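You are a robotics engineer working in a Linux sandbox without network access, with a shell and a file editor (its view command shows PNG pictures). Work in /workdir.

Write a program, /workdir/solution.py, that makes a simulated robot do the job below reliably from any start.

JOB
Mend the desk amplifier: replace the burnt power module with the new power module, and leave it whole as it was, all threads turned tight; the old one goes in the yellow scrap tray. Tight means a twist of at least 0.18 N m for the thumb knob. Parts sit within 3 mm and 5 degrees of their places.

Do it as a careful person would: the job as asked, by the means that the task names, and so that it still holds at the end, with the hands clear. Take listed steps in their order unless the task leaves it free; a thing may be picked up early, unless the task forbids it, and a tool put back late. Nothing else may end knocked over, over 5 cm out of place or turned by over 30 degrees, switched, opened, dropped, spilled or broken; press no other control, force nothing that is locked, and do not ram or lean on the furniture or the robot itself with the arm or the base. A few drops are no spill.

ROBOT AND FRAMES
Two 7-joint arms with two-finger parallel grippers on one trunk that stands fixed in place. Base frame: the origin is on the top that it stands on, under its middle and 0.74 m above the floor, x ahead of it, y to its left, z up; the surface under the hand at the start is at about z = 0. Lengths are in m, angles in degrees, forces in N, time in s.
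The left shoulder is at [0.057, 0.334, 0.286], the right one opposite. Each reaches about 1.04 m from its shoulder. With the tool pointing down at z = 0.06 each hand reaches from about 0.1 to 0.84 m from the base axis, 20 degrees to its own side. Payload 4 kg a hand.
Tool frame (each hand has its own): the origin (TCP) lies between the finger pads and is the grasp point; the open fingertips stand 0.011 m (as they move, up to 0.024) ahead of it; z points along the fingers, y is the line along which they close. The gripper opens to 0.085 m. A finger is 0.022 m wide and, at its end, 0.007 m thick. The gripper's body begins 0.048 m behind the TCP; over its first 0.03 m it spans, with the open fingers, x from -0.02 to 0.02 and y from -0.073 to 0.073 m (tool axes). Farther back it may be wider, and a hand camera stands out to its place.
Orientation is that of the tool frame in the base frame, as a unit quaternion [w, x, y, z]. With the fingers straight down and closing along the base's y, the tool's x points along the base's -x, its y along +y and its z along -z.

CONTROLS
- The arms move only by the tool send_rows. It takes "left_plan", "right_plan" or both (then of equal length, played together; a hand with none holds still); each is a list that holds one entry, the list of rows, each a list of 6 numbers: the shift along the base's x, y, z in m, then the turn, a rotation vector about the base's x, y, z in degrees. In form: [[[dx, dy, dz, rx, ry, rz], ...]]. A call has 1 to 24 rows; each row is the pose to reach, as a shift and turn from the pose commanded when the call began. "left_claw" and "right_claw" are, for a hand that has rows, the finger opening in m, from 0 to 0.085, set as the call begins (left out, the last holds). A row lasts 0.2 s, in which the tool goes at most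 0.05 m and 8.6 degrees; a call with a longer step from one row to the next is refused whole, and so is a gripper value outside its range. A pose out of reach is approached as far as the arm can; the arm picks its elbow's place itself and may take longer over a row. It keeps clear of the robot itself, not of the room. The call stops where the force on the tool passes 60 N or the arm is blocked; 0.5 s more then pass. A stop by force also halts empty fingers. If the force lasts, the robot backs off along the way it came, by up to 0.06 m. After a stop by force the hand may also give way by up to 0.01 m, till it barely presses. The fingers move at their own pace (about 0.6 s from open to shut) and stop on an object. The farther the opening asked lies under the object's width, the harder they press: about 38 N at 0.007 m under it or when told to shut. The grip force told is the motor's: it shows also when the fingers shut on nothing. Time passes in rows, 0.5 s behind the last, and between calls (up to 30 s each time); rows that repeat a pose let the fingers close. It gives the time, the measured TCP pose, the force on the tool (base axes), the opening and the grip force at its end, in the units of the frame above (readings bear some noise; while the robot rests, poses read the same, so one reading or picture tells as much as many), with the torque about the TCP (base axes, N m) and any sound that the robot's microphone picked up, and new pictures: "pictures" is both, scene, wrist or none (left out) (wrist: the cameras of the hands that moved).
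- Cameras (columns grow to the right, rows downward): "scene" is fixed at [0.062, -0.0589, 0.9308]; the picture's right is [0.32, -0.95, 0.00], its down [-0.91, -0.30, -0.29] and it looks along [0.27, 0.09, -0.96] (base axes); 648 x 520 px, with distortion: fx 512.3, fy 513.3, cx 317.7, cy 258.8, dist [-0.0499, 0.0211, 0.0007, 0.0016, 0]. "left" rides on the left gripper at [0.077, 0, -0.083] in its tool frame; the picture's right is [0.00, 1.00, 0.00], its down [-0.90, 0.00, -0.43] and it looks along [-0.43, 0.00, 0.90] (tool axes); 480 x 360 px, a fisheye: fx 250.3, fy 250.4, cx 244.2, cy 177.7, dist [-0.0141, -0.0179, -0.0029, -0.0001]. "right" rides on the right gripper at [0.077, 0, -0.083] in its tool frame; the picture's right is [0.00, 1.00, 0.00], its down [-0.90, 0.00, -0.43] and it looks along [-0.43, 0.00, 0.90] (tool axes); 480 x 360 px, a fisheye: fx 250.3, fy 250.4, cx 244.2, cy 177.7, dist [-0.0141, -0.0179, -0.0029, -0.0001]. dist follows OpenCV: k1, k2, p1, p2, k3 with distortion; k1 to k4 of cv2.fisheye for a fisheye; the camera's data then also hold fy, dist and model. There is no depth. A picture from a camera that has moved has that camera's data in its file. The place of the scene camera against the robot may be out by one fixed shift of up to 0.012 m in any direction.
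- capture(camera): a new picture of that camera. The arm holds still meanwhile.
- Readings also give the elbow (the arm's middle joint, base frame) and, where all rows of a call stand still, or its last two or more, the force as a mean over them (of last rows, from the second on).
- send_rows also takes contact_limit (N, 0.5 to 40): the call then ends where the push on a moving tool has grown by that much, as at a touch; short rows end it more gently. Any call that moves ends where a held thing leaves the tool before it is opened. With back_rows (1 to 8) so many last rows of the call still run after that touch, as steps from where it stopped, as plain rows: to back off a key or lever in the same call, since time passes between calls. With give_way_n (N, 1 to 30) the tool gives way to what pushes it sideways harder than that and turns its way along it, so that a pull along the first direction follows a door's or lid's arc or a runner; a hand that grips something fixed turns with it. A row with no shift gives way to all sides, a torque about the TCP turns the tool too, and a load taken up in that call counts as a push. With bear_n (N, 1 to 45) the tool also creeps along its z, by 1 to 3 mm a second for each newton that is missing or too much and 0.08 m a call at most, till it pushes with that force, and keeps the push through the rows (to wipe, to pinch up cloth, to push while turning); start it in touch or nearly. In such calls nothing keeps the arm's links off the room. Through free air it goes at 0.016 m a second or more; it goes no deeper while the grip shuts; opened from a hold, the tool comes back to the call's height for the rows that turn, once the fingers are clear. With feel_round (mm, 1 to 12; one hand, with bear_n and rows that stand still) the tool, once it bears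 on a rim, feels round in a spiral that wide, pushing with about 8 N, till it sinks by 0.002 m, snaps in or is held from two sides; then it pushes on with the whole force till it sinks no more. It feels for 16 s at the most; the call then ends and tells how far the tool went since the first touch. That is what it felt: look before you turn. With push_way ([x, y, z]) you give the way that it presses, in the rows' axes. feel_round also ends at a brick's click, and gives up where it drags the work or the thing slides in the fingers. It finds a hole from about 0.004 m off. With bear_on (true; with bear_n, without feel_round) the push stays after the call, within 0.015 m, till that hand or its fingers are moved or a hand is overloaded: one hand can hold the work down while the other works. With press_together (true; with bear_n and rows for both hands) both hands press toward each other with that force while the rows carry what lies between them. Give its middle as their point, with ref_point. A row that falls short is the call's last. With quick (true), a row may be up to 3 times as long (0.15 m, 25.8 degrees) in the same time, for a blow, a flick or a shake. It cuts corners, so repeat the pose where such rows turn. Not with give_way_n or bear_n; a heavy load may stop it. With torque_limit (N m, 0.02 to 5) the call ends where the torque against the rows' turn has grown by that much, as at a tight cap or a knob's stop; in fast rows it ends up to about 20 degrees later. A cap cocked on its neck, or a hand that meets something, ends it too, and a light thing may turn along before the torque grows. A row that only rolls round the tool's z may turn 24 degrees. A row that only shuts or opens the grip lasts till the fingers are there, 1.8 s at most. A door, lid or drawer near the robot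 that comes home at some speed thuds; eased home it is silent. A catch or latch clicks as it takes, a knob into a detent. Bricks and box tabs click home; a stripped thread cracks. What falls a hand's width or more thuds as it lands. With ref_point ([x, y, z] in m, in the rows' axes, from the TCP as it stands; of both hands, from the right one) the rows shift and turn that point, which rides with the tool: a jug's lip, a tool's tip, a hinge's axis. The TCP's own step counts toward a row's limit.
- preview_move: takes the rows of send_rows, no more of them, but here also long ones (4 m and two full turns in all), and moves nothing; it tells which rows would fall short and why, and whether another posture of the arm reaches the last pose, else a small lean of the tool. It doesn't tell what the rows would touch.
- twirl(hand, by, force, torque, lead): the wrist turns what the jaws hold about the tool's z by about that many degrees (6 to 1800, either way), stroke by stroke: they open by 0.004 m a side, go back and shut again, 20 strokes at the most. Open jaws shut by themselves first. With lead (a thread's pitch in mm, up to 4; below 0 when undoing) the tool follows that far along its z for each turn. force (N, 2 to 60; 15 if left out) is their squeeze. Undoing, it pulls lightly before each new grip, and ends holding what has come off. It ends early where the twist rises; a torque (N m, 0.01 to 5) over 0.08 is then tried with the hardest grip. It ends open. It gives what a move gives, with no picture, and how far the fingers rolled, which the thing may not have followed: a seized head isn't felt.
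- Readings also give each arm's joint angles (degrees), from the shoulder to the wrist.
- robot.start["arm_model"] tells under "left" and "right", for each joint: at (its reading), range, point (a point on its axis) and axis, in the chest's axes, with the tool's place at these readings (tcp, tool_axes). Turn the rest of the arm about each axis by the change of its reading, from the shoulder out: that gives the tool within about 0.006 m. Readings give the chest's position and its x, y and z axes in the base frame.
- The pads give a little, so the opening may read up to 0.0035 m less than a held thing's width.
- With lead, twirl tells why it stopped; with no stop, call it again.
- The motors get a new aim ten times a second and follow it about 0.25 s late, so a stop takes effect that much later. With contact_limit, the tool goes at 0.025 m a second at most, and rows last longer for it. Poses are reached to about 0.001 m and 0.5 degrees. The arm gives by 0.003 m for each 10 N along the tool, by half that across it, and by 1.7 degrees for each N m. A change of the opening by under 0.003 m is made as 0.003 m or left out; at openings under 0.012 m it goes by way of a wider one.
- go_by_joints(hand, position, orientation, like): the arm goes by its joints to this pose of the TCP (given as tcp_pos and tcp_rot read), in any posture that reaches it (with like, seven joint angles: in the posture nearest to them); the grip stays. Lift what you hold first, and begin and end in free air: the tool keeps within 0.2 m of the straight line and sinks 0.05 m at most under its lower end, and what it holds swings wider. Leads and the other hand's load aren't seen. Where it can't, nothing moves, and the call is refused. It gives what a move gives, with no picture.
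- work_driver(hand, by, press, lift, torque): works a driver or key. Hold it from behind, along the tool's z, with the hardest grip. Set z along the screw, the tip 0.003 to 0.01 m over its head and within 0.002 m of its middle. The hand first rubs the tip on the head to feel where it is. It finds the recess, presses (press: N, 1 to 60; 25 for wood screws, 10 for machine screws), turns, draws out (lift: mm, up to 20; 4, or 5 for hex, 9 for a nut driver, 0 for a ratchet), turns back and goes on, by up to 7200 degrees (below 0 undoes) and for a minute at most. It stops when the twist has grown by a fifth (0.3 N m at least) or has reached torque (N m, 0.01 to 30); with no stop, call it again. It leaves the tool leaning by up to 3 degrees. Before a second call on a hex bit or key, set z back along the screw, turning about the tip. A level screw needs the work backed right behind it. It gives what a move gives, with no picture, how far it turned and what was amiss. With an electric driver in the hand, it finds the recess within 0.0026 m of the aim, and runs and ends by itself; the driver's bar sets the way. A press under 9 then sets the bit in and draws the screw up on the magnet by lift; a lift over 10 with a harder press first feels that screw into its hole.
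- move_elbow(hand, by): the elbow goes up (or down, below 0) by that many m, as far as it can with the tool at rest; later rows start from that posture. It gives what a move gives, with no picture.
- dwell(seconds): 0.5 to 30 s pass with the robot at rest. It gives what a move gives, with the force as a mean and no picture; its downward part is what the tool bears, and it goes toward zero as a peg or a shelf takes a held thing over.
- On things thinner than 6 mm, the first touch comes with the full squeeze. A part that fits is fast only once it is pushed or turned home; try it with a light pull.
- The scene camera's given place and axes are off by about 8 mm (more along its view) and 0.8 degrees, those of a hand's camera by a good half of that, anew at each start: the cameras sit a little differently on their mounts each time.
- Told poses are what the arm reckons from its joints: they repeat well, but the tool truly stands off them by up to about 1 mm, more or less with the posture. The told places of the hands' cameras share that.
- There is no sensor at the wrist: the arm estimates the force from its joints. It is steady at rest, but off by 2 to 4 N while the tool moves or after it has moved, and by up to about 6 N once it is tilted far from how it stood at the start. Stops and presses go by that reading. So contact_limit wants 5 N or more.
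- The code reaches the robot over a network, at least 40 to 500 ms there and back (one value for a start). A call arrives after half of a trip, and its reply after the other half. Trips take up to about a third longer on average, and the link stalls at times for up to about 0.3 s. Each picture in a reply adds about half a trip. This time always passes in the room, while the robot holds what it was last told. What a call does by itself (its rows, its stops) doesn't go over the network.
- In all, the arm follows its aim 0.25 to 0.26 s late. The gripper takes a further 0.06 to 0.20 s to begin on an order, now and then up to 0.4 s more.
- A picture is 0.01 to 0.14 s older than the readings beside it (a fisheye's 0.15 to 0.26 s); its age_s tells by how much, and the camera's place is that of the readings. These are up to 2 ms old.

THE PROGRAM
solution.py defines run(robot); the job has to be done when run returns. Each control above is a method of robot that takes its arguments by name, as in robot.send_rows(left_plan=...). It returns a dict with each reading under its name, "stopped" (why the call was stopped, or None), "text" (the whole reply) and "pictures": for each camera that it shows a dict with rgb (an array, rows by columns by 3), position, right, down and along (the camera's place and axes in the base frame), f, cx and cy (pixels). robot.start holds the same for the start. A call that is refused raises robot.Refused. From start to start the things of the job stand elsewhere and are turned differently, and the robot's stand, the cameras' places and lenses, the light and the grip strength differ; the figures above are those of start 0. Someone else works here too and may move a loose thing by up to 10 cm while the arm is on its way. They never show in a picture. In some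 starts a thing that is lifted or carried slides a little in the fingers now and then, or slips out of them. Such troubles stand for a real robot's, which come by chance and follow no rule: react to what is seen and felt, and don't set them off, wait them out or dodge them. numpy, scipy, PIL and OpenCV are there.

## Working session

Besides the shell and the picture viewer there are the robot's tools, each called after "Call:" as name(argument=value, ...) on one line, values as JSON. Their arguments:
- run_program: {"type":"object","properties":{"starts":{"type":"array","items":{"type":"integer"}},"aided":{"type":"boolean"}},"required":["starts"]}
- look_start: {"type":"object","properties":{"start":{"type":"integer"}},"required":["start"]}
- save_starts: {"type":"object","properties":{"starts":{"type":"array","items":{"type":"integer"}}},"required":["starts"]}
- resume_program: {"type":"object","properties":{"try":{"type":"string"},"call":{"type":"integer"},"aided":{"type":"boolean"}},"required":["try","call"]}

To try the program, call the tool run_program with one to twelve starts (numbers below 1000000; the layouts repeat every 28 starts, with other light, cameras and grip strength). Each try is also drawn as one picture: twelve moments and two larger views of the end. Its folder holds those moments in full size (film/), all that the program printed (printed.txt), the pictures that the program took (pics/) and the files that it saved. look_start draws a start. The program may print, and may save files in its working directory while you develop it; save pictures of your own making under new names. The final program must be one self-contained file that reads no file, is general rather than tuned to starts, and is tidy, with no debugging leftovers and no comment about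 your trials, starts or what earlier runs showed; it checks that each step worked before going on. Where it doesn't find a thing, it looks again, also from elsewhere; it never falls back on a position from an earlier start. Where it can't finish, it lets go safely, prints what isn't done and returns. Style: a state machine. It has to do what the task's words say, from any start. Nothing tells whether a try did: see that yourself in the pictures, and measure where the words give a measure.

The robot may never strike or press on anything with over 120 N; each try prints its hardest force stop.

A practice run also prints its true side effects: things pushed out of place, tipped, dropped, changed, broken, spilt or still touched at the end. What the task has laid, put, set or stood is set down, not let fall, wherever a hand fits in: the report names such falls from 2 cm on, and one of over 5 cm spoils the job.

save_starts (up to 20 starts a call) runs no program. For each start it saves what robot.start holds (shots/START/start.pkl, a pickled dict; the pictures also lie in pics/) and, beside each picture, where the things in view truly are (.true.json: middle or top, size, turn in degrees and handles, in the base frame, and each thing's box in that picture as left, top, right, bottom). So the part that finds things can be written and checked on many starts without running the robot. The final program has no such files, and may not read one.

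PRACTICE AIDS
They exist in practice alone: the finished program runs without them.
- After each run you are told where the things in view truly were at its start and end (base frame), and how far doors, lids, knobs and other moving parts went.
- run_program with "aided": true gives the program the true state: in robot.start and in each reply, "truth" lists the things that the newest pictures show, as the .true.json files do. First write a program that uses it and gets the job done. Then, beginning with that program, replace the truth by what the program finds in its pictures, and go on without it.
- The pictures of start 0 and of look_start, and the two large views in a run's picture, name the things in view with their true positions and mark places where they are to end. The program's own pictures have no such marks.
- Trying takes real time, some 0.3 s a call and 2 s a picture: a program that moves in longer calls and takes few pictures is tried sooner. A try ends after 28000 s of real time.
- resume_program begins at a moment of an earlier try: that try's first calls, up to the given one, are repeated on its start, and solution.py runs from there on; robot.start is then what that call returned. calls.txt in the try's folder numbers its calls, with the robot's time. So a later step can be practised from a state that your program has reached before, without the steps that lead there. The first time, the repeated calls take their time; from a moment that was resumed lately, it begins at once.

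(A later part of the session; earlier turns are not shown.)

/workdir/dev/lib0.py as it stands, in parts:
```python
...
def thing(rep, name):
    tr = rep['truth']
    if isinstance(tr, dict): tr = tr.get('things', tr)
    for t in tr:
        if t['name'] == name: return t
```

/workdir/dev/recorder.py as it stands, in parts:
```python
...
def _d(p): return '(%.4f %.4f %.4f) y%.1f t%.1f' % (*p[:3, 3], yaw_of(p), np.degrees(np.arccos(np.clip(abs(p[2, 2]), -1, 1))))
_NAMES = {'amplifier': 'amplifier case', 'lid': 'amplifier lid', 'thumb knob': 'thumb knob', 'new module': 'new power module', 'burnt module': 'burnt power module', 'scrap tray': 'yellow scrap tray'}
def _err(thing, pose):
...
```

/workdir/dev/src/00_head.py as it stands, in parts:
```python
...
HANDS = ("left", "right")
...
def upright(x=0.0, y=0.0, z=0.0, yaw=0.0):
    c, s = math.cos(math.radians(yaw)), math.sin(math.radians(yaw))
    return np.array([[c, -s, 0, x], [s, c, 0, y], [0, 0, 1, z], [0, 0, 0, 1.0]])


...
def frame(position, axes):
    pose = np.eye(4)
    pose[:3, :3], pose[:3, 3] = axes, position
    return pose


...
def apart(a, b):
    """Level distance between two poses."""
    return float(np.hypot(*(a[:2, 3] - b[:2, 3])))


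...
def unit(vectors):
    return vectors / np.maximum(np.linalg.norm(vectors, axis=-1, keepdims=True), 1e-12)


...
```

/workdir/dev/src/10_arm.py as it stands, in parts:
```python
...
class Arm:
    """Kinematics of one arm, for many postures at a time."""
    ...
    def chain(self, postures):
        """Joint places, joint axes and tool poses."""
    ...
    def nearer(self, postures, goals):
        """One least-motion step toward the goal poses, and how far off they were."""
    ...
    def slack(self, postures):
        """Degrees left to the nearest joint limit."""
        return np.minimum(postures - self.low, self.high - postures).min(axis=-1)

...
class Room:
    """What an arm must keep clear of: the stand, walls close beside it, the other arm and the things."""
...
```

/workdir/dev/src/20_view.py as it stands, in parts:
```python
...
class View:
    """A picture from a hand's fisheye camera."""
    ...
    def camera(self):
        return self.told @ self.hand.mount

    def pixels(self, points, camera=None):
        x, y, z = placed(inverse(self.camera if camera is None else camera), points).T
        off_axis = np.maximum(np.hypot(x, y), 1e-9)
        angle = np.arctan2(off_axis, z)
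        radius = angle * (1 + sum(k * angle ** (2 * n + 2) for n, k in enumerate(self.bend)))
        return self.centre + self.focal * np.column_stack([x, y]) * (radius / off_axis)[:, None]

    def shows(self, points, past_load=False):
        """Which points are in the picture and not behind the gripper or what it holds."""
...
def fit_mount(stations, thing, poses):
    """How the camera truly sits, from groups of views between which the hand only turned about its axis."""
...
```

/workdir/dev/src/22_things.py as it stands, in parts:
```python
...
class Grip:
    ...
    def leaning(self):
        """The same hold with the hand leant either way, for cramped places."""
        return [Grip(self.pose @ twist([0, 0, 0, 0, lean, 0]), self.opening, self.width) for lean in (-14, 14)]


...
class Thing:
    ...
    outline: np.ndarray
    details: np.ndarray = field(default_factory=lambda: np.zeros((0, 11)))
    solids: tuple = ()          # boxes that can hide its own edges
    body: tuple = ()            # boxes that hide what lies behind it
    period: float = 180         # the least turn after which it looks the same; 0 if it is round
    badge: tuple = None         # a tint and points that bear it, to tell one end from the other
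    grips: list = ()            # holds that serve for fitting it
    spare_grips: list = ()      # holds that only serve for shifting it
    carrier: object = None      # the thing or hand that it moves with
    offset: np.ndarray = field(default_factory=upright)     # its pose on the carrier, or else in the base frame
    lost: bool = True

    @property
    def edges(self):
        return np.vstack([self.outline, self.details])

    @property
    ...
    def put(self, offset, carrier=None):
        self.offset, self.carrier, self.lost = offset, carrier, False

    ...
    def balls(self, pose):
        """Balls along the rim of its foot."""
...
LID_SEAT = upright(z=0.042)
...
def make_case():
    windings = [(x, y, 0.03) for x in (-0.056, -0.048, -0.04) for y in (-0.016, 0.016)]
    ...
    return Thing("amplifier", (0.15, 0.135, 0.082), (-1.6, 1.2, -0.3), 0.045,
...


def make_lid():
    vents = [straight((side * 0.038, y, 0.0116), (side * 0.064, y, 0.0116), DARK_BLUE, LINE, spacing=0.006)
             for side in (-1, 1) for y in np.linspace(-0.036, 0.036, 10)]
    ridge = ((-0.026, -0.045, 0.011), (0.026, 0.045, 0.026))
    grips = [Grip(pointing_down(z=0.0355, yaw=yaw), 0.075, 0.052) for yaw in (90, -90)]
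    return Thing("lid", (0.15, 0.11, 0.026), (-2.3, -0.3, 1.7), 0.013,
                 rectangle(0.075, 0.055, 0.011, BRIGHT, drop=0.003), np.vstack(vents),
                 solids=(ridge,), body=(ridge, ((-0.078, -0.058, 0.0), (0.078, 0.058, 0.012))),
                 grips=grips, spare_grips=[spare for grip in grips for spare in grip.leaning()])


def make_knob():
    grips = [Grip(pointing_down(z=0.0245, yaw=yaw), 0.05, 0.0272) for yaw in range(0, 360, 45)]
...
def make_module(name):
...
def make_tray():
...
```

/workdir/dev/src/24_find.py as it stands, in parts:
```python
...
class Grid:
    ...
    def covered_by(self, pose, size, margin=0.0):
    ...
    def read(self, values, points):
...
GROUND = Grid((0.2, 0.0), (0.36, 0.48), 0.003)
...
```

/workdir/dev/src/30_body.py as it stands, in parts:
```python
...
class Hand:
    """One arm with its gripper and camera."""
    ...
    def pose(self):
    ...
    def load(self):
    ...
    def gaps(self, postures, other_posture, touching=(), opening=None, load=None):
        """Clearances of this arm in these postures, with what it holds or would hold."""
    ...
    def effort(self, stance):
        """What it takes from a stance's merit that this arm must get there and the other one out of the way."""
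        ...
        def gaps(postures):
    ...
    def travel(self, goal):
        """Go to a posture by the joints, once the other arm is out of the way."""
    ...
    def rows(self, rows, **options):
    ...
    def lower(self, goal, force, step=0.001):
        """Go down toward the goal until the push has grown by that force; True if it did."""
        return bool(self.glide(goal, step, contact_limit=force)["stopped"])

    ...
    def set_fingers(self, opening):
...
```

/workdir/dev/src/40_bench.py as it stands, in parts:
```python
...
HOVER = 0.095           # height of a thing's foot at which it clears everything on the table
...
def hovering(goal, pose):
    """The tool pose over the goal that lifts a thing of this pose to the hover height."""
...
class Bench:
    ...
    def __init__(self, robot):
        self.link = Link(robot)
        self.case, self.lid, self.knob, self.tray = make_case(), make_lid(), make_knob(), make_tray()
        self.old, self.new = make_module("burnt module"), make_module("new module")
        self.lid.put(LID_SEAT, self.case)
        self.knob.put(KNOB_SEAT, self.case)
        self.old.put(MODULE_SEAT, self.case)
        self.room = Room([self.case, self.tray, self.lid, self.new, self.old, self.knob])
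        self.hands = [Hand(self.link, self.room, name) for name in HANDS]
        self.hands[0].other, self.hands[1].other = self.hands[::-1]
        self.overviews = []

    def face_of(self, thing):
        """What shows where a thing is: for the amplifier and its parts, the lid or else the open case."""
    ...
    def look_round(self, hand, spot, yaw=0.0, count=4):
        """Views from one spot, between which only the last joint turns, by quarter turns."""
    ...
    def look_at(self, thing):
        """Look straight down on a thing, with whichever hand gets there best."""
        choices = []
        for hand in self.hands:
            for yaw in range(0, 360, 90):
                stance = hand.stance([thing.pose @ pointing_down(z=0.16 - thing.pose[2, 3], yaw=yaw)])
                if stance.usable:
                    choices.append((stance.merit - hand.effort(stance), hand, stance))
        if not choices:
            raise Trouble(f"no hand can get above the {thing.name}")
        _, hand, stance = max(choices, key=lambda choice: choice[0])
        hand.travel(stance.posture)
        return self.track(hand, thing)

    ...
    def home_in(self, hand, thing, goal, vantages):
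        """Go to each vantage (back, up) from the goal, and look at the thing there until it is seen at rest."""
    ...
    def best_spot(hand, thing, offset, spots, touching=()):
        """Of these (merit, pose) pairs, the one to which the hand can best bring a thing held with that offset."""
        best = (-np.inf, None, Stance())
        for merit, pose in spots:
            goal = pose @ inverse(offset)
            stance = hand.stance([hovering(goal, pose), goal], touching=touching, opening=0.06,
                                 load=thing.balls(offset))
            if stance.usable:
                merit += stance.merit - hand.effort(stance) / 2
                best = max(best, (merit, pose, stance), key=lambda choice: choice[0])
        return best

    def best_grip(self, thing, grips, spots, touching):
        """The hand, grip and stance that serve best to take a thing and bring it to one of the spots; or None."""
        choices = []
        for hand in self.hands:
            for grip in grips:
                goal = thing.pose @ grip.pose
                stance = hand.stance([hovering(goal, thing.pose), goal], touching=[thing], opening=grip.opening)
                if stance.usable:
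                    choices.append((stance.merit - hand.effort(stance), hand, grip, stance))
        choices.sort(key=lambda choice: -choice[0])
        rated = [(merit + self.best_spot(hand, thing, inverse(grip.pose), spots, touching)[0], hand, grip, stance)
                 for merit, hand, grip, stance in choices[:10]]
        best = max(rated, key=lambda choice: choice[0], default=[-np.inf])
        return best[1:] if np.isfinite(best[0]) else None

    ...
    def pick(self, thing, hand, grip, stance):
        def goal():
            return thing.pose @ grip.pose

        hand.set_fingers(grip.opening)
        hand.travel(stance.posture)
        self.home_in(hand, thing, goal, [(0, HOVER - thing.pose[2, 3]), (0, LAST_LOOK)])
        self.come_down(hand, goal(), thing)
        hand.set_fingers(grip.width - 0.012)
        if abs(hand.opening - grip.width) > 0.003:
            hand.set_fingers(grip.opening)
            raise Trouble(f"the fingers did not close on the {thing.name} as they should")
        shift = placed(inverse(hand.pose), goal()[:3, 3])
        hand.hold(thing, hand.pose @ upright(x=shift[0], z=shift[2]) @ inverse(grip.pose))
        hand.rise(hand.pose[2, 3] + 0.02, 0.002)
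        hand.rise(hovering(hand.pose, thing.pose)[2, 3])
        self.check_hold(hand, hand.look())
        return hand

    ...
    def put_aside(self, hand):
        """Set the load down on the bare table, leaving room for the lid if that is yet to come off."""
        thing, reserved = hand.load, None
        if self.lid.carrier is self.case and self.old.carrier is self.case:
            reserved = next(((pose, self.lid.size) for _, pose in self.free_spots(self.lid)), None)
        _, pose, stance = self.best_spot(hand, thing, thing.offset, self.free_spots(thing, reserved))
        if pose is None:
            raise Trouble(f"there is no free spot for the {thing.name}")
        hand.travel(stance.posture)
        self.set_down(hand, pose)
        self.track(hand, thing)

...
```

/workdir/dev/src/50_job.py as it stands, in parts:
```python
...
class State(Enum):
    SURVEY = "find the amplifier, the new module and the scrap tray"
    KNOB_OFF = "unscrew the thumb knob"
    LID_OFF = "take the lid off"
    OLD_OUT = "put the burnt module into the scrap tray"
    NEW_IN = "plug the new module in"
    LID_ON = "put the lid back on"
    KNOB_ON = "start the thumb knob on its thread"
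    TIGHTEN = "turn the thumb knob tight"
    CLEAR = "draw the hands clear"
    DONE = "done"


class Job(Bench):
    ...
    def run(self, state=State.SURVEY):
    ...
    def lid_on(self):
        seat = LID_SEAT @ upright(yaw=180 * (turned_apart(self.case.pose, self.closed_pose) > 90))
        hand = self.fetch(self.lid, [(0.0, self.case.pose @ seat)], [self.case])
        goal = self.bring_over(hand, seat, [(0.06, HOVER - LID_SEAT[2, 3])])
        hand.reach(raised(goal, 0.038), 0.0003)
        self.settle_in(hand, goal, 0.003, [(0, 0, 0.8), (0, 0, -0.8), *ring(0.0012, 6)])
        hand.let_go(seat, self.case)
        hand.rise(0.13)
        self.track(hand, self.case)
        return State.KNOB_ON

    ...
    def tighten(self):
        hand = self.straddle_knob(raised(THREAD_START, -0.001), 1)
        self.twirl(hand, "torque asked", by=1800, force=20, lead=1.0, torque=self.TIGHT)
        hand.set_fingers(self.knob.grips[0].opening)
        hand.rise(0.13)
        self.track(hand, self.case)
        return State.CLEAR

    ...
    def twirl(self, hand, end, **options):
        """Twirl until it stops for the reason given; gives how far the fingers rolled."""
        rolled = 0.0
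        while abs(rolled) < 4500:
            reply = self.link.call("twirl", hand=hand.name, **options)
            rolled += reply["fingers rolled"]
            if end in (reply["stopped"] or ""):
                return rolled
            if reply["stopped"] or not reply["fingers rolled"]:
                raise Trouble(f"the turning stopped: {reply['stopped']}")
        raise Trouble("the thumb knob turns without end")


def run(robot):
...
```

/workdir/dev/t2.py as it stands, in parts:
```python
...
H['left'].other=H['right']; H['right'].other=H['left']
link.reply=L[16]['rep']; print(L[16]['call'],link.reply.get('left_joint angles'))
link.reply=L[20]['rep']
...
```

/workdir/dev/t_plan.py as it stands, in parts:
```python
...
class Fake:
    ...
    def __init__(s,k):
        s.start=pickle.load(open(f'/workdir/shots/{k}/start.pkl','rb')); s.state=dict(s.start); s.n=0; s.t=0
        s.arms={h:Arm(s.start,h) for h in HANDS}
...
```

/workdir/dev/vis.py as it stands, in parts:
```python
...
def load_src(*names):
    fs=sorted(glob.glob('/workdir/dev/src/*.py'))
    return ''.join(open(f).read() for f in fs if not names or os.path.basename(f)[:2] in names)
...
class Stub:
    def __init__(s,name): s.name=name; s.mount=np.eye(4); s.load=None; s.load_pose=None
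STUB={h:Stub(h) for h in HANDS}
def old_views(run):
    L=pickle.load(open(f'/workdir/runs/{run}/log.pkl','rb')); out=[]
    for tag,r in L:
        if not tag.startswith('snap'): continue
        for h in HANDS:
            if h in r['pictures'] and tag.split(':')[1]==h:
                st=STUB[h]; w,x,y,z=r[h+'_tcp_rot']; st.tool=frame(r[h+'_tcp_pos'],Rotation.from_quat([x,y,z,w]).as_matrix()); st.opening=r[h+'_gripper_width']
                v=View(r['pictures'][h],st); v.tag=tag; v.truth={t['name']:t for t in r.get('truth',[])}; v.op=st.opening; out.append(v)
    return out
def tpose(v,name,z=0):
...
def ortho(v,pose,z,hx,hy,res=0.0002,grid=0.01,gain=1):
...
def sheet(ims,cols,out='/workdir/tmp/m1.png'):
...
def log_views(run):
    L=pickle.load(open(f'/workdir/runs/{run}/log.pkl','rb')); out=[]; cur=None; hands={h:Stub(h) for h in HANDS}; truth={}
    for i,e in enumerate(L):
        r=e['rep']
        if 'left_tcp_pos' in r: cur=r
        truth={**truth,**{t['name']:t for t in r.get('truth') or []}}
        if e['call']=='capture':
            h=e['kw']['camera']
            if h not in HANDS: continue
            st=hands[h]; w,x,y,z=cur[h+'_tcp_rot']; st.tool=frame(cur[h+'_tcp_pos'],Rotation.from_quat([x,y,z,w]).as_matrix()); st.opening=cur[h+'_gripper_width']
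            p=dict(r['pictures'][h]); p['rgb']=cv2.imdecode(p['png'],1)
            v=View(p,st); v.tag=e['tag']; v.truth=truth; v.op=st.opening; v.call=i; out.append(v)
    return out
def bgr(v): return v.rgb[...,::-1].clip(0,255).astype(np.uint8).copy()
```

```bash
cd /workdir && cat > dev/mock.py <<'E'
import pickle,time,sys,glob,json
exec(''.join(open(f).read() for f in sorted(glob.glob('/workdir/dev/src/*.py'))))
np.set_printoptions(precision=3,suppress=True,linewidth=200)
def truth(k):
    T={}
    for f in glob.glob(f'/workdir/shots/{k}/pics/*.true.json'):
        for t in json.load(open(f))['things']: T[t['name']]=t
    return T
class Fake:
    class Refused(Exception): pass
    def __init__(s,k):
        s.start=pickle.load(open(f'/workdir/shots/{k}/start.pkl','rb')); s.st=dict(s.start); s.st['stopped']=None; s.t=0; s.n=0
        s.arms={h:Arm(s.start,h) for h in HANDS}; s.mingap=np.ones(5)
    def setq(s,h,q):
        p=s.arms[h].chain(q)[2][0]; x,y,z,w=Rotation.from_matrix(p[:3,:3]).as_quat()
        s.st=dict(s.st); s.st.update({h+'_joint angles':list(q),h+'_tcp_pos':list(p[:3,3]),h+'_tcp_rot':[w,x,y,z],'stopped':None,'heard':None}); s.n+=1
        hand=[x for x in s.job.hands if x.name==h][0]
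        s.mingap=np.minimum(s.mingap,hand.gaps(np.array([q]),hand.other.posture,touching=s.job.room.things)[0])
    def go_by_joints(s,hand,position,orientation,like):
        s.t+=0.9+np.abs(np.array(like)-s.st[hand+'_joint angles']).max()/20; s.setq(hand,np.array(like)); return s.st
    def send_rows(s,**kw):
        h='left' if 'left_plan' in kw else 'right'; rows=np.array(kw[h+'_plan'][0]); s.t+=0.7+0.2*len(rows)
        assert np.linalg.norm(np.diff(rows[:,:3],axis=0,prepend=0),axis=1).max()<0.05
        hand=[x for x in s.job.hands if x.name==h][0]
        q=np.array([s.st[h+'_joint angles']]); p0=s.arms[h].chain(q)[2][0]; stop=None
        if 'contact_limit' in kw and hand.load is not None:
            z=hand.load.pose[2,3]; floors=[f for f in s.floors(hand.load) if z+rows[-1,2]<f]
            if floors: rows=rows*max(0,(z-floors[0]))/-rows[-1,2]; stop='touch'
        for r in rows:
            g=frame(p0[:3,3]+r[:3],Rotation.from_rotvec(r[3:],degrees=True).as_matrix()@p0[:3,:3])
            for _ in range(2): q=s.arms[h].nearer(q,g[None])[0]
        assert s.arms[h].slack(q)[0]>0,('limit',q)
        s.setq(h,q[0]); s.st['stopped']=stop
        if kw.get('contact_limit',0)>15: s.st['heard']='snap'
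        if h+'_claw' in kw: s.st[h+'_gripper_width']=kw[h+'_claw']+(0.012 if kw[h+'_claw']<0.0405 and kw[h+'_claw'] not in (hand.held_width+0.018,) else 0)
        return s.st
    def floors(s,t):
        j=s.job
        if apart(t.pose,j.case.pose)<0.06: return [{'lid':0.042,'thumb knob':0.0735}.get(t.name,0.007)]
        return [0.004 if apart(t.pose,j.tray.pose)<0.04 else 0.0]
    def twirl(s,hand,by,**kw):
        s.st=dict(s.st); s.t+=200 if abs(by)>400 else 30
        s.st.update({'fingers rolled':2200*np.sign(by) if abs(by)>400 else by,'stopped':('come off' if by<0 else 'torque asked') if abs(by)>400 else None}); return s.st
def play(k,verbose=False,shift=None):
    T=truth(k); r=Fake(k); turned='leaflet' not in T
    P=lambda n: upright(*T[n]['centre'][:2],0,T[n]['yaw'])
    log=[]
    class J(Job):
        def notice(s,thing,views,near=False):
            if thing is s.case: s.case.put(P('amplifier lid'))
            if thing is s.new: s.new.put(P('new power module') if shift is None else shift)
            if thing is s.tray: s.tray.put(upright(0.05,-0.195,0,90) if turned else P('yellow scrap tray'))
            return True
        def calibrate(s,hand,views): s.look_round(hand,(*s.case.pose[:2,3],0.14),count=3); hand.calibrated=True
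        def map_ground(s):
            x,y=GROUND.points[...,0],GROUND.points[...,1]
            bare=((x<0.35)&(y>-0.38)&(y<0.42)&((x>-0.05)|(abs(y)>0.25))) if turned else ((x>-0.05)&(y>-0.42)&(y<0.38)&~GROUND.covered_by(P('leaflet'),(0.42,0.193)))
            bare&=(np.hypot(x-0.02,y)>0.06)
            i,o=(cv2.distanceTransform(np.uint8(m),cv2.DIST_L2,5) for m in (bare,~bare)); s.room.open_ground=(i-o)*GROUND.cell
        def track(s,hand,thing): pass
        def check_hold(s,hand,view): pass
        def pick(s,t,h,g,st):
            log.append('%s:%s%s %.3f'%(t.name.split()[0],h.name[0],'' if g in t.grips else '*',st.gap)); return super().pick(t,h,g,st)
        def set_down(s,h,p,c=None):
            log.append('>(%.2f %.2f)'%tuple(p[:2,3])); return super().set_down(h,p,c)
        def straddle_knob(s,*a):
            h=super().straddle_knob(*a); log.append('tw:'+h.name[0]); return h
        def in_tray(s,*a): return True
        def knob_height(s,*a): return 0.068
    Hand.look=lambda s: None
    job=r.job=J(r); t=time.time(); job.run()
    print(k,'sim %.0f calls %d cpu %.1f'%(r.t,r.n,time.time()-t),r.mingap,' '.join(log))
if __name__=='__main__':
    for k in map(int,sys.argv[1:]): play(k)
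E
python3 dev/mock.py 0 2 7 21 25 2>&1 | tail -30
```

```text
The amplifier is mended.
0 sim 745 calls 129 cpu 2.9 [0.028 0.035 0.037 0.01  0.059] tw:l >(0.14 -0.12) lid:l 0.063 >(0.36 -0.19) burnt:r 0.043 >(0.25 0.20) new:l 0.036 lid:l 0.032 thumb:l 0.015 tw:l
While trying to plug the new module in: the new module was shifted to where it can be gripped.
The amplifier is mended.
2 sim 778 calls 141 cpu 3.3 [0.029 0.038 0.019 0.01  0.034] tw:l >(0.31 0.07) lid:l 0.053 >(0.24 -0.25) burnt:r 0.043 >(0.25 0.20) new:l* 0.019 >(0.09 -0.16) new:l 0.036 lid:l 0.032 thumb:l 0.014 tw:l
The amplifier is mended.
7 sim 766 calls 129 cpu 2.7 [0.036 0.027 0.034 0.01  0.041] tw:r >(0.03 0.17) lid:r 0.063 >(0.22 -0.11) burnt:l 0.043 >(0.05 -0.20) new:r 0.036 lid:r 0.032 thumb:r 0.014 tw:r
The amplifier is mended.
21 sim 765 calls 135 cpu 2.7 [ 0.038 -0.046  0.008  0.01   0.017] tw:l >(0.28 -0.20) lid:r 0.063 >(0.21 0.14) burnt:l 0.043 >(0.05 -0.20) new:r 0.008 lid:r 0.032 thumb:r 0.014 tw:r
While trying to plug the new module in: the new module was shifted to where it can be gripped.
While trying to put the lid back on: the right hand cannot bring the lid to its place.
While trying to put the lid back on: the right hand cannot bring the lid to its place.
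While trying to put the lid back on: the right hand cannot bring the lid to its place.
While trying to put the lid back on: the right hand cannot bring the lid to its place.
While trying to put the lid back on: the right hand cannot bring the lid to its place.
While trying to put the lid back on: the right hand cannot bring the lid to its place.
While trying to put the lid back on: the right hand cannot bring the lid to its place.
While trying to put the lid back on: the right hand cannot bring the lid to its place.
Not done: put the lid back on; start the thumb knob on its thread; turn the thumb knob tight.
25 sim 712 calls 221 cpu 5.4 [0.038 0.025 0.012 0.01  0.044] tw:l >(0.10 -0.16) lid:l 0.062 >(0.30 -0.20) burnt:r 0.043 >(0.25 0.20) new:l* 0.012 >(0.13 0.16) new:r 0.036 lid:r 0.032 >(0.31 -0.22) lid:r 0.032 >(0.31 -0.22) lid:r 0.032 >(0.31 -0.22) lid:r 0.032 >(0.31 -0.22) lid:r 0.032 >(0.31 -0.22) lid:r 0.032 >(0.31 -0.22) lid:r 0.032 >(0.31 -0.22) lid:r 0.032 >(0.31 -0.22)
```

```bash
cd /workdir && python3 - <<'E'
def sub(f,a,b,n=1):
    s=open(f).read(); assert a in s,(f,a); open(f,'w').write(s.replace(a,b) if n==0 else s.replace(a,b,n))
f='dev/src/22_things.py'
sub(f,'''    carrier: object''','''    stand_off: float = 0.0      # how far a hand that holds it must draw back to see beneath it
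    carrier: object''')
sub(f,'''                 grips=grips, spare_grips=[spare for grip in grips for spare in grip.leaning()])


def make_knob''','''                 grips=grips, spare_grips=[spare for grip in grips for spare in grip.leaning()], stand_off=0.055)


def make_knob''')
f='dev/src/40_bench.py'
sub(f,'''            stance = hand.stance([hovering(goal, pose), goal], touching=touching, opening=0.06,
                                 load=thing.balls(offset))
''','''            way = [hovering(goal @ upright(x=-back), pose) for back in {thing.stand_off, 0.0}] + [goal]
            stance = hand.stance(way, touching=touching, opening=0.06, load=thing.balls(offset))
''')
sub(f,"choices.append((stance.merit - hand.effort(stance), hand, grip, stance))","merit = stance.merit - hand.effort(stance) - 0.03 * self.failed_holds.count((hand, grip))\n                    choices.append((merit, hand, grip, stance))")
sub(f,"        self.overviews = []\n","        self.overviews = []\n        self.last_hold, self.failed_holds = None, []\n")
sub(f,"        hand.set_fingers(grip.opening)\n        hand.travel(stance.posture)\n        self.home_in(hand, thing,","        self.last_hold = hand, grip\n        hand.set_fingers(grip.opening)\n        hand.travel(stance.posture)\n        self.home_in(hand, thing,")
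f='dev/src/50_job.py'
sub(f,"[(0.06, HOVER - LID_SEAT[2, 3])]","[(self.lid.stand_off, HOVER - LID_SEAT[2, 3])]")
sub(f,'''        for hand in self.hands:
            if hand.load is not None and not isinstance(trouble, Moved):
                self.put_aside(hand)
''','''        if not isinstance(trouble, Moved):
            self.failed_holds.append(self.last_hold)
            for hand in self.hands:
                if hand.load is not None:
                    self.put_aside(hand)
''')
f='dev/mock.py'
sub(f,"        s.mingap=np.minimum(s.mingap,hand.gaps(np.array([q]),hand.other.posture,touching=s.job.room.things)[0])","        if s.job.overviews: s.mingap=np.minimum(s.mingap,hand.gaps(np.array([q]),hand.other.posture,touching=s.job.room.things)[0])")
E
python3 dev/mock.py $(seq 0 27) 2>&1 | grep -v "is mended" | cut -c1-250
```

```text
0 sim 746 calls 129 cpu 2.8 [0.028 0.035 0.042 0.01  0.05 ] tw:l >(0.14 -0.12) lid:l 0.063 >(0.36 -0.19) burnt:r 0.043 >(0.25 0.20) new:l 0.036 lid:l 0.032 thumb:l 0.015 tw:l
1 sim 752 calls 130 cpu 2.9 [0.038 0.032 0.03  0.01  0.033] tw:r >(0.14 0.11) lid:r 0.063 >(0.43 0.23) burnt:r 0.043 >(0.25 0.20) new:l 0.032 lid:l 0.032 thumb:r 0.015 tw:r
While trying to plug the new module in: the new module was shifted to where it can be gripped.
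2 sim 779 calls 141 cpu 3.3 [0.029 0.038 0.019 0.01  0.034] tw:l >(0.31 0.07) lid:l 0.053 >(0.24 -0.25) burnt:r 0.043 >(0.25 0.20) new:l* 0.019 >(0.09 -0.16) new:l 0.036 lid:l 0.032 thumb:l 0.014 tw:l
3 sim 750 calls 129 cpu 2.8 [0.029 0.038 0.037 0.01  0.032] tw:l >(0.12 -0.13) lid:l 0.060 >(0.25 -0.19) burnt:r 0.043 >(0.20 0.20) new:l 0.036 lid:l 0.032 thumb:l 0.014 tw:l
While trying to put the lid back on: the left arm has no free way.
4 sim 784 calls 144 cpu 4.5 [0.027 0.035 0.022 0.01  0.031] tw:r >(0.27 0.06) lid:r 0.063 >(0.43 0.25) burnt:r 0.043 >(0.25 0.20) new:l 0.022 lid:l 0.032 >(0.43 0.25) lid:r 0.032 thumb:r 0.014 tw:r
5 sim 760 calls 128 cpu 2.8 [0.029 0.038 0.027 0.01  0.044] tw:l >(0.31 -0.07) lid:l 0.053 >(0.28 -0.28) burnt:r 0.027 >(0.25 0.20) new:l 0.036 lid:l 0.032 thumb:l 0.014 tw:l
6 sim 758 calls 130 cpu 2.8 [0.029 0.038 0.052 0.01  0.029] tw:l >(0.02 -0.17) lid:l 0.063 >(0.26 -0.18) burnt:r 0.043 >(0.25 0.20) new:l 0.036 lid:l 0.032 thumb:l 0.015 tw:l
7 sim 765 calls 129 cpu 2.8 [0.036 0.027 0.034 0.01  0.041] tw:r >(0.03 0.17) lid:r 0.063 >(0.22 -0.11) burnt:l 0.043 >(0.05 -0.20) new:r 0.036 lid:r 0.032 thumb:r 0.014 tw:r
8 sim 759 calls 130 cpu 2.8 [0.029 0.038 0.032 0.01  0.021] tw:l >(0.14 -0.11) lid:l 0.063 >(0.36 -0.25) burnt:r 0.035 >(0.25 0.20) new:l 0.036 lid:l 0.032 thumb:l 0.014 tw:l
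While trying to plug the new module in: the new module was shifted to where it can be gripped.
9 sim 802 calls 144 cpu 3.8 [0.029 0.026 0.012 0.01  0.011] tw:l >(0.40 -0.18) lid:l 0.063 >(0.22 -0.18) burnt:r 0.043 >(0.25 0.20) new:r* 0.015 >(0.13 0.10) new:r 0.036 lid:l 0.032 thumb:l 0.014 tw:l
10 sim 767 calls 129 cpu 2.9 [0.029 0.039 0.029 0.01  0.053] tw:l >(0.08 -0.16) lid:l 0.063 >(0.27 -0.24) burnt:r 0.037 >(0.25 0.20) new:l 0.036 lid:l 0.032 thumb:l 0.014 tw:l
11 sim 764 calls 127 cpu 3.2 [0.029 0.038 0.043 0.01  0.048] tw:l >(0.33 -0.01) lid:l 0.058 >(0.27 -0.26) burnt:r 0.043 >(0.25 0.20) new:r 0.036 lid:l 0.032 thumb:l 0.014 tw:l
12 sim 773 calls 133 cpu 3.6 [0.029 0.032 0.016 0.01  0.033] tw:l >(0.30 0.06) lid:l 0.051 >(0.44 0.20) burnt:r 0.016 >(0.25 0.20) new:l 0.036 lid:l 0.032 thumb:l 0.014 tw:l
13 sim 757 calls 129 cpu 3.2 [0.029 0.033 0.018 0.01  0.046] tw:l >(0.34 0.07) lid:l 0.063 >(0.32 -0.24) burnt:r 0.043 >(0.25 0.20) new:l 0.018 lid:l 0.032 thumb:l 0.015 tw:l
While trying to plug the new module in: the new module was shifted to where it can be gripped.
14 sim 801 calls 147 cpu 4.0 [0.027 0.038 0.021 0.01  0.037] tw:l >(0.09 -0.13) lid:l 0.042 >(0.25 -0.22) burnt:r 0.043 >(0.25 0.20) new:l* 0.021 >(0.38 0.18) new:l 0.036 lid:l 0.032 thumb:l 0.014 tw:l
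15 sim 751 calls 129 cpu 3.5 [0.029 0.025 0.031 0.01  0.048] tw:l >(0.36 -0.13) lid:l 0.063 >(0.27 -0.26) burnt:r 0.043 >(0.25 0.20) new:r 0.031 lid:l 0.032 thumb:l 0.014 tw:l
While trying to put the lid back on: the lid was shifted to where it can be gripped.
While trying to put the lid back on: the lid was shifted to where it can be gripped.
While trying to put the lid back on: the lid was shifted to where it can be gripped.
While trying to put the lid back on: the lid was shifted to where it can be gripped.
While trying to put the lid back on: the lid was shifted to where it can be gripped.
While trying to put the lid back on: the lid was shifted to where it can be gripped.
While trying to put the lid back on: the lid was shifted to where it can be gripped.
While trying to put the lid back on: the lid was shifted to where it can be gripped.
Not done: put the lid back on; start the thumb knob on its thread; turn the thumb knob tight.
16 sim 666 calls 202 cpu 22.5 [ 0.039  0.031 -0.006  0.01   0.024] tw:r >(0.28 0.06) lid:r 0.033 >(0.42 -0.31) burnt:r 0.043 >(0.25 0.20) new:l 0.036 lid:l* 0.031 >(0.24 -0.24) lid:l* 0.031 >(0.24 -0.24) lid:l* 0.031 >(0.24 -0.24) lid:l* 0.031 >(0.24
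17 sim 767 calls 131 cpu 3.2 [0.029 0.038 0.021 0.01  0.022] tw:l >(0.14 -0.13) lid:l 0.063 >(0.33 -0.30) burnt:r 0.043 >(0.25 0.20) new:l 0.021 lid:l 0.032 thumb:l 0.015 tw:l
18 sim 771 calls 131 cpu 3.5 [0.029 0.039 0.034 0.01  0.052] tw:l >(0.37 0.12) lid:l 0.063 >(0.22 -0.17) burnt:r 0.043 >(0.25 0.20) new:l 0.035 lid:l 0.032 thumb:l 0.015 tw:l
19 sim 760 calls 128 cpu 3.5 [0.029 0.038 0.016 0.01  0.033] tw:r >(0.30 0.05) lid:r 0.057 >(0.40 0.24) burnt:r 0.043 >(0.25 0.20) new:l 0.019 lid:l 0.032 thumb:l 0.015 tw:l
20 sim 783 calls 140 cpu 3.5 [0.029 0.034 0.02  0.01  0.041] tw:l >(0.16 -0.18) lid:r 0.040 >(0.20 0.16) burnt:l 0.024 >(0.05 -0.20) new:r 0.023 lid:r 0.032 thumb:l 0.014 tw:l
21 sim 765 calls 135 cpu 3.5 [0.038 0.035 0.008 0.01  0.017] tw:l >(0.28 -0.20) lid:r 0.063 >(0.21 0.14) burnt:l 0.043 >(0.05 -0.20) new:r 0.008 lid:r 0.032 thumb:r 0.014 tw:r
22 sim 755 calls 129 cpu 3.2 [0.038 0.038 0.034 0.01  0.017] tw:r >(0.27 0.20) lid:l 0.063 >(0.22 -0.13) burnt:l 0.043 >(0.05 -0.20) new:r 0.034 lid:r 0.032 thumb:r 0.014 tw:r
23 sim 766 calls 129 cpu 2.9 [0.029 0.039 0.05  0.01  0.052] tw:l >(0.07 -0.16) lid:l 0.063 >(0.28 -0.25) burnt:r 0.043 >(0.25 0.20) new:l 0.036 lid:l 0.032 thumb:l 0.014 tw:l
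24 sim 775 calls 132 cpu 3.1 [0.029 0.032 0.051 0.01  0.033] tw:l >(0.21 -0.19) lid:r 0.063 >(0.49 -0.31) burnt:r 0.043 >(0.25 0.20) new:r 0.036 lid:r 0.032 thumb:l 0.015 tw:l
While trying to plug the new module in: the new module was shifted to where it can be gripped.
25 sim 807 calls 148 cpu 4.2 [0.029 0.025 0.012 0.01  0.044] tw:l >(0.10 -0.16) lid:l 0.062 >(0.30 -0.24) burnt:r 0.043 >(0.25 0.20) new:l* 0.012 >(0.13 0.16) new:r 0.036 lid:l 0.032 thumb:l 0.014 tw:l
While trying to take the lid off: no hand can get at the lid.
While trying to take the lid off: no hand can get at the lid.
While trying to take the lid off: no hand can get at the lid.
While trying to take the lid off: no hand can get at the lid.
While trying to take the lid off: no hand can get at the lid.
While trying to take the lid off: no hand can get at the lid.
While trying to take the lid off: no hand can get at the lid.
While trying to take the lid off: no hand can get at the lid.
Not done: take the lid off; put the burnt module into the scrap tray; plug the new module in; put the lid back on; start the thumb knob on its thread; turn the thumb knob tight.
26 sim 328 calls 39 cpu 3.5 [0.038 0.038 0.033 0.01  0.028] tw:l >(0.28 -0.05)
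27 sim 764 calls 139 cpu 3.1 [0.029 0.035 0.063 0.01  0.032] tw:l >(0.15 -0.13) lid:l 0.063 >(0.37 -0.29) burnt:r 0.043 >(0.25 0.20) new:l 0.028 lid:r 0.032 thumb:l 0.015 tw:l
```

```bash
cd /workdir && cat > tmp/o6.py <<'E'
exec(open('/workdir/dev/vis.py').read())
ims=[]
im=cv2.imread('shots/26/pics/000_scene.png'); ims.append(cv2.resize(im[280:520,160:480],None,fx=2,fy=2,interpolation=cv2.INTER_CUBIC))
def wire(v,im,S):
    for a,b,r in Room.MAST[:3]:
        a=np.array(a,float);b=np.array(b,float)
        for t in np.linspace(0,1,4 if r!=0.027 else 12)[:5]:
            c=a+t*(b-a); ray=unit(c-v.camera[:3,3]); u=unit(np.cross(ray,[0,1,0.1])); w=np.cross(ray,u)
            P=c+r*(np.cos(np.linspace(0,6.28,40))[:,None]*u+np.sin(np.linspace(0,6.28,40))[:,None]*w)
            cv2.polylines(im,[(v.pixels(P)*S).astype(np.int32)],False,(0,255,0),1)
    return im
c=[]
for k in (2,4,7,13,21,25):
    for v in log_views(f'018_start{k}'):
        if v.tag!='survey' and v.shows(np.array([[0.03,0,0.085]]))[0]: c.append((k,v))
print([(k,v.tag,v.camera[:3,3].round(2)) for k,v in c])
for k,v in c[:1]+c[3:4]+c[5:6]+c[-3:-1]:
    im=cv2.resize(bgr(v),None,fx=2.5,fy=2.5,interpolation=cv2.INTER_CUBIC); im=wire(v,(im*1.3).clip(0,255).astype(np.uint8),2.5)
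    p=(v.pixels(np.array([[0.03,0,0.06]]))[0]*2.5).astype(int); x0=np.clip(p[0]-320,0,1200-640); y0=np.clip(p[1]-240,0,900-480)
    ims.append(im[y0:y0+480,x0:x0+640])
sheet(ims,3)
E
python3 tmp/o6.py
```

```text
Traceback (most recent call last):
  File "/workdir/tmp/o6.py", line 14, in <module>
    for v in log_views(f'018_start{k}'):
             ~~~~~~~~~^^^^^^^^^^^^^^^^^
  File "<string>", line 78, in log_views
  File "<string>", line 279, in __init__
AttributeError: 'Stub' object has no attribute 'pose'
```

View /workdir/tmp/m1.png

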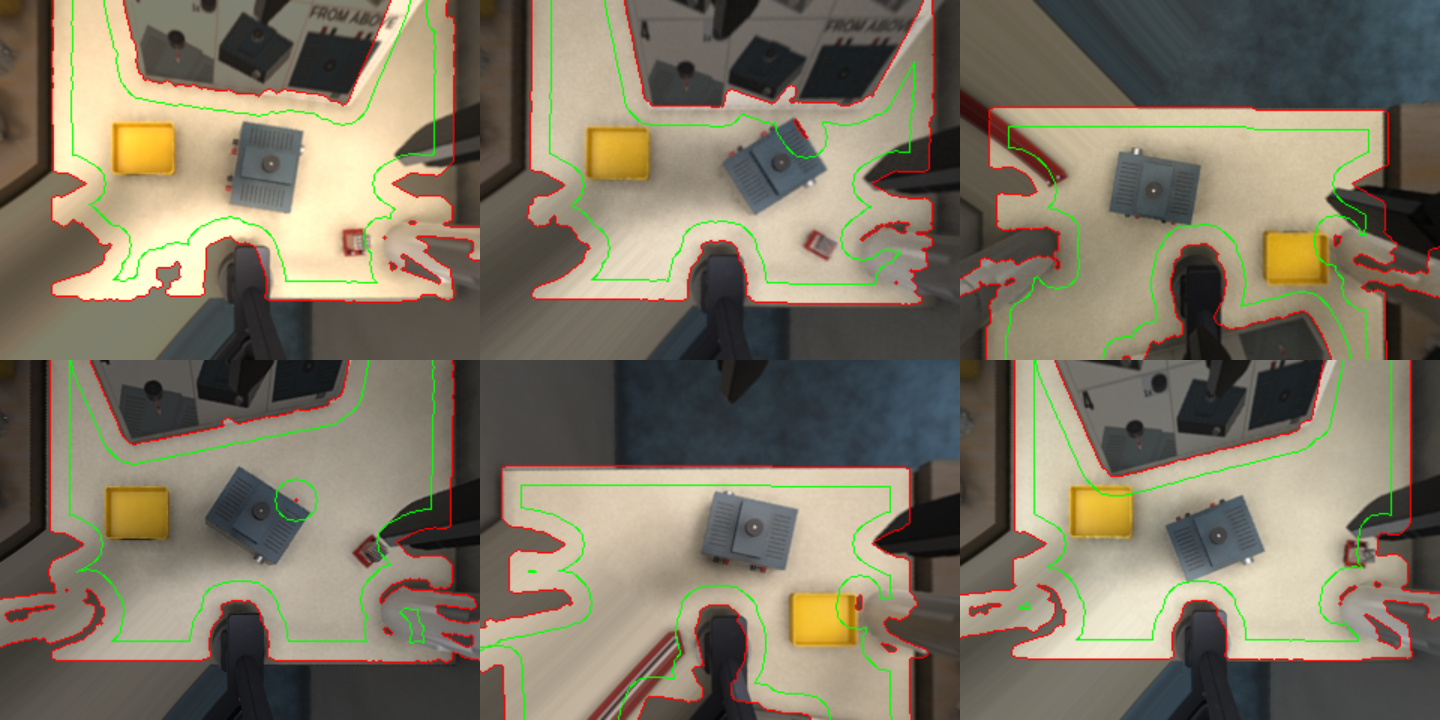

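```bash
cd /workdir && python3 - <<'E'
s=open('dev/vis.py').read()
s=s.replace("st.tool=","st.pose=").replace("s.load_pose=None","s.calibrated=False")
s=s.replace("            v=View(p,st); v.tag=e['tag']","""            v=View(p,st); v.job=e.get('job')
            if v.job:
                st=v.hand=Stub(h); st.mount,st.calibrated,_=v.job['hands'][h]
                v.things={t.name:t for t in (make_case(),make_lid(),make_knob(),make_tray(),make_module('burnt module'),make_module('new module'))}
                st.pose=v.tool
                for n,(off,car,lost) in v.job['things'].items():
                    t=v.things[n]; t.put(off,st if car in HANDS else v.things.get(car))
                    if car==h: st.load=t
                if st.load is not None: v.load=(st.load.pose,st.load.body)
            v.tag=e['tag']""")
open('dev/vis.py','w').write(s)
E
python3 tmp/o6.py
```

```text
[(7, 'calib', array([0.23, 0.01, 0.22]))]
```

View /workdir/tmp/m1.png

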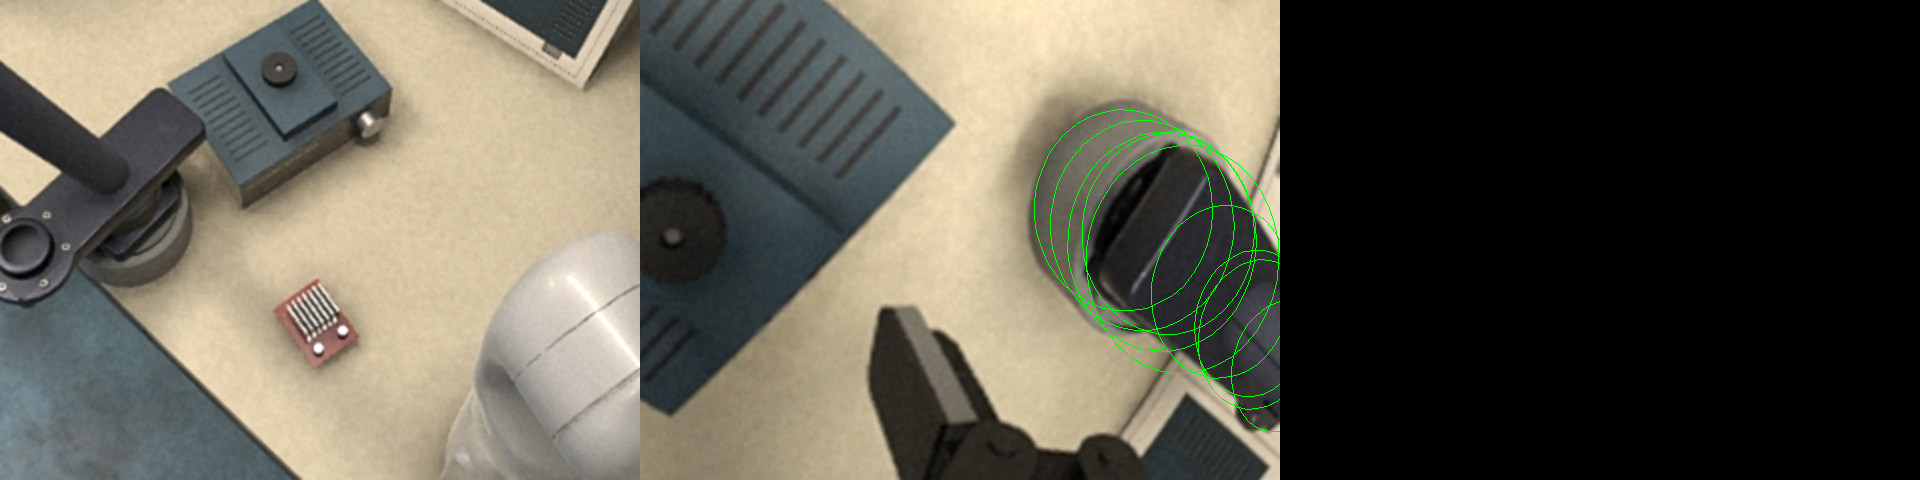

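```bash
cd /workdir && cat > tmp/o7.py <<'E'
exec(open('/workdir/dev/vis.py').read())
al=log_views('018_start7'); hi=al[:4]; lo=al[4:7]; lid=make_lid()
T=tpose(al[-1],'amplifier lid',0.042)
hi[0].hand.mount,s=fit_mount([hi,lo],lid,[T,T]); print(s)
vs=[v for v in hi+lo if v.shows(np.array([[0.06,0,0.09]]))[0]]
print([v.camera[:3,3].round(2) for v in vs])
ims=[]
for z in (0.085,0.095,0.105):
    for v in vs[:5]:
        ims.append(ortho(v,upright(0.04,0),z,0.05,0.05,0.0003,gain=2.5))
sheet(ims,len(vs[:5]))
E
python3 tmp/o7.py
```

```text
0.9452764976958525
[array([0.25, 0.05, 0.43]), array([ 0.24, -0.06,  0.43]), array([ 0.13, -0.05,  0.43]), array([0.14, 0.06, 0.43]), array([0.22, 0.01, 0.23])]
```

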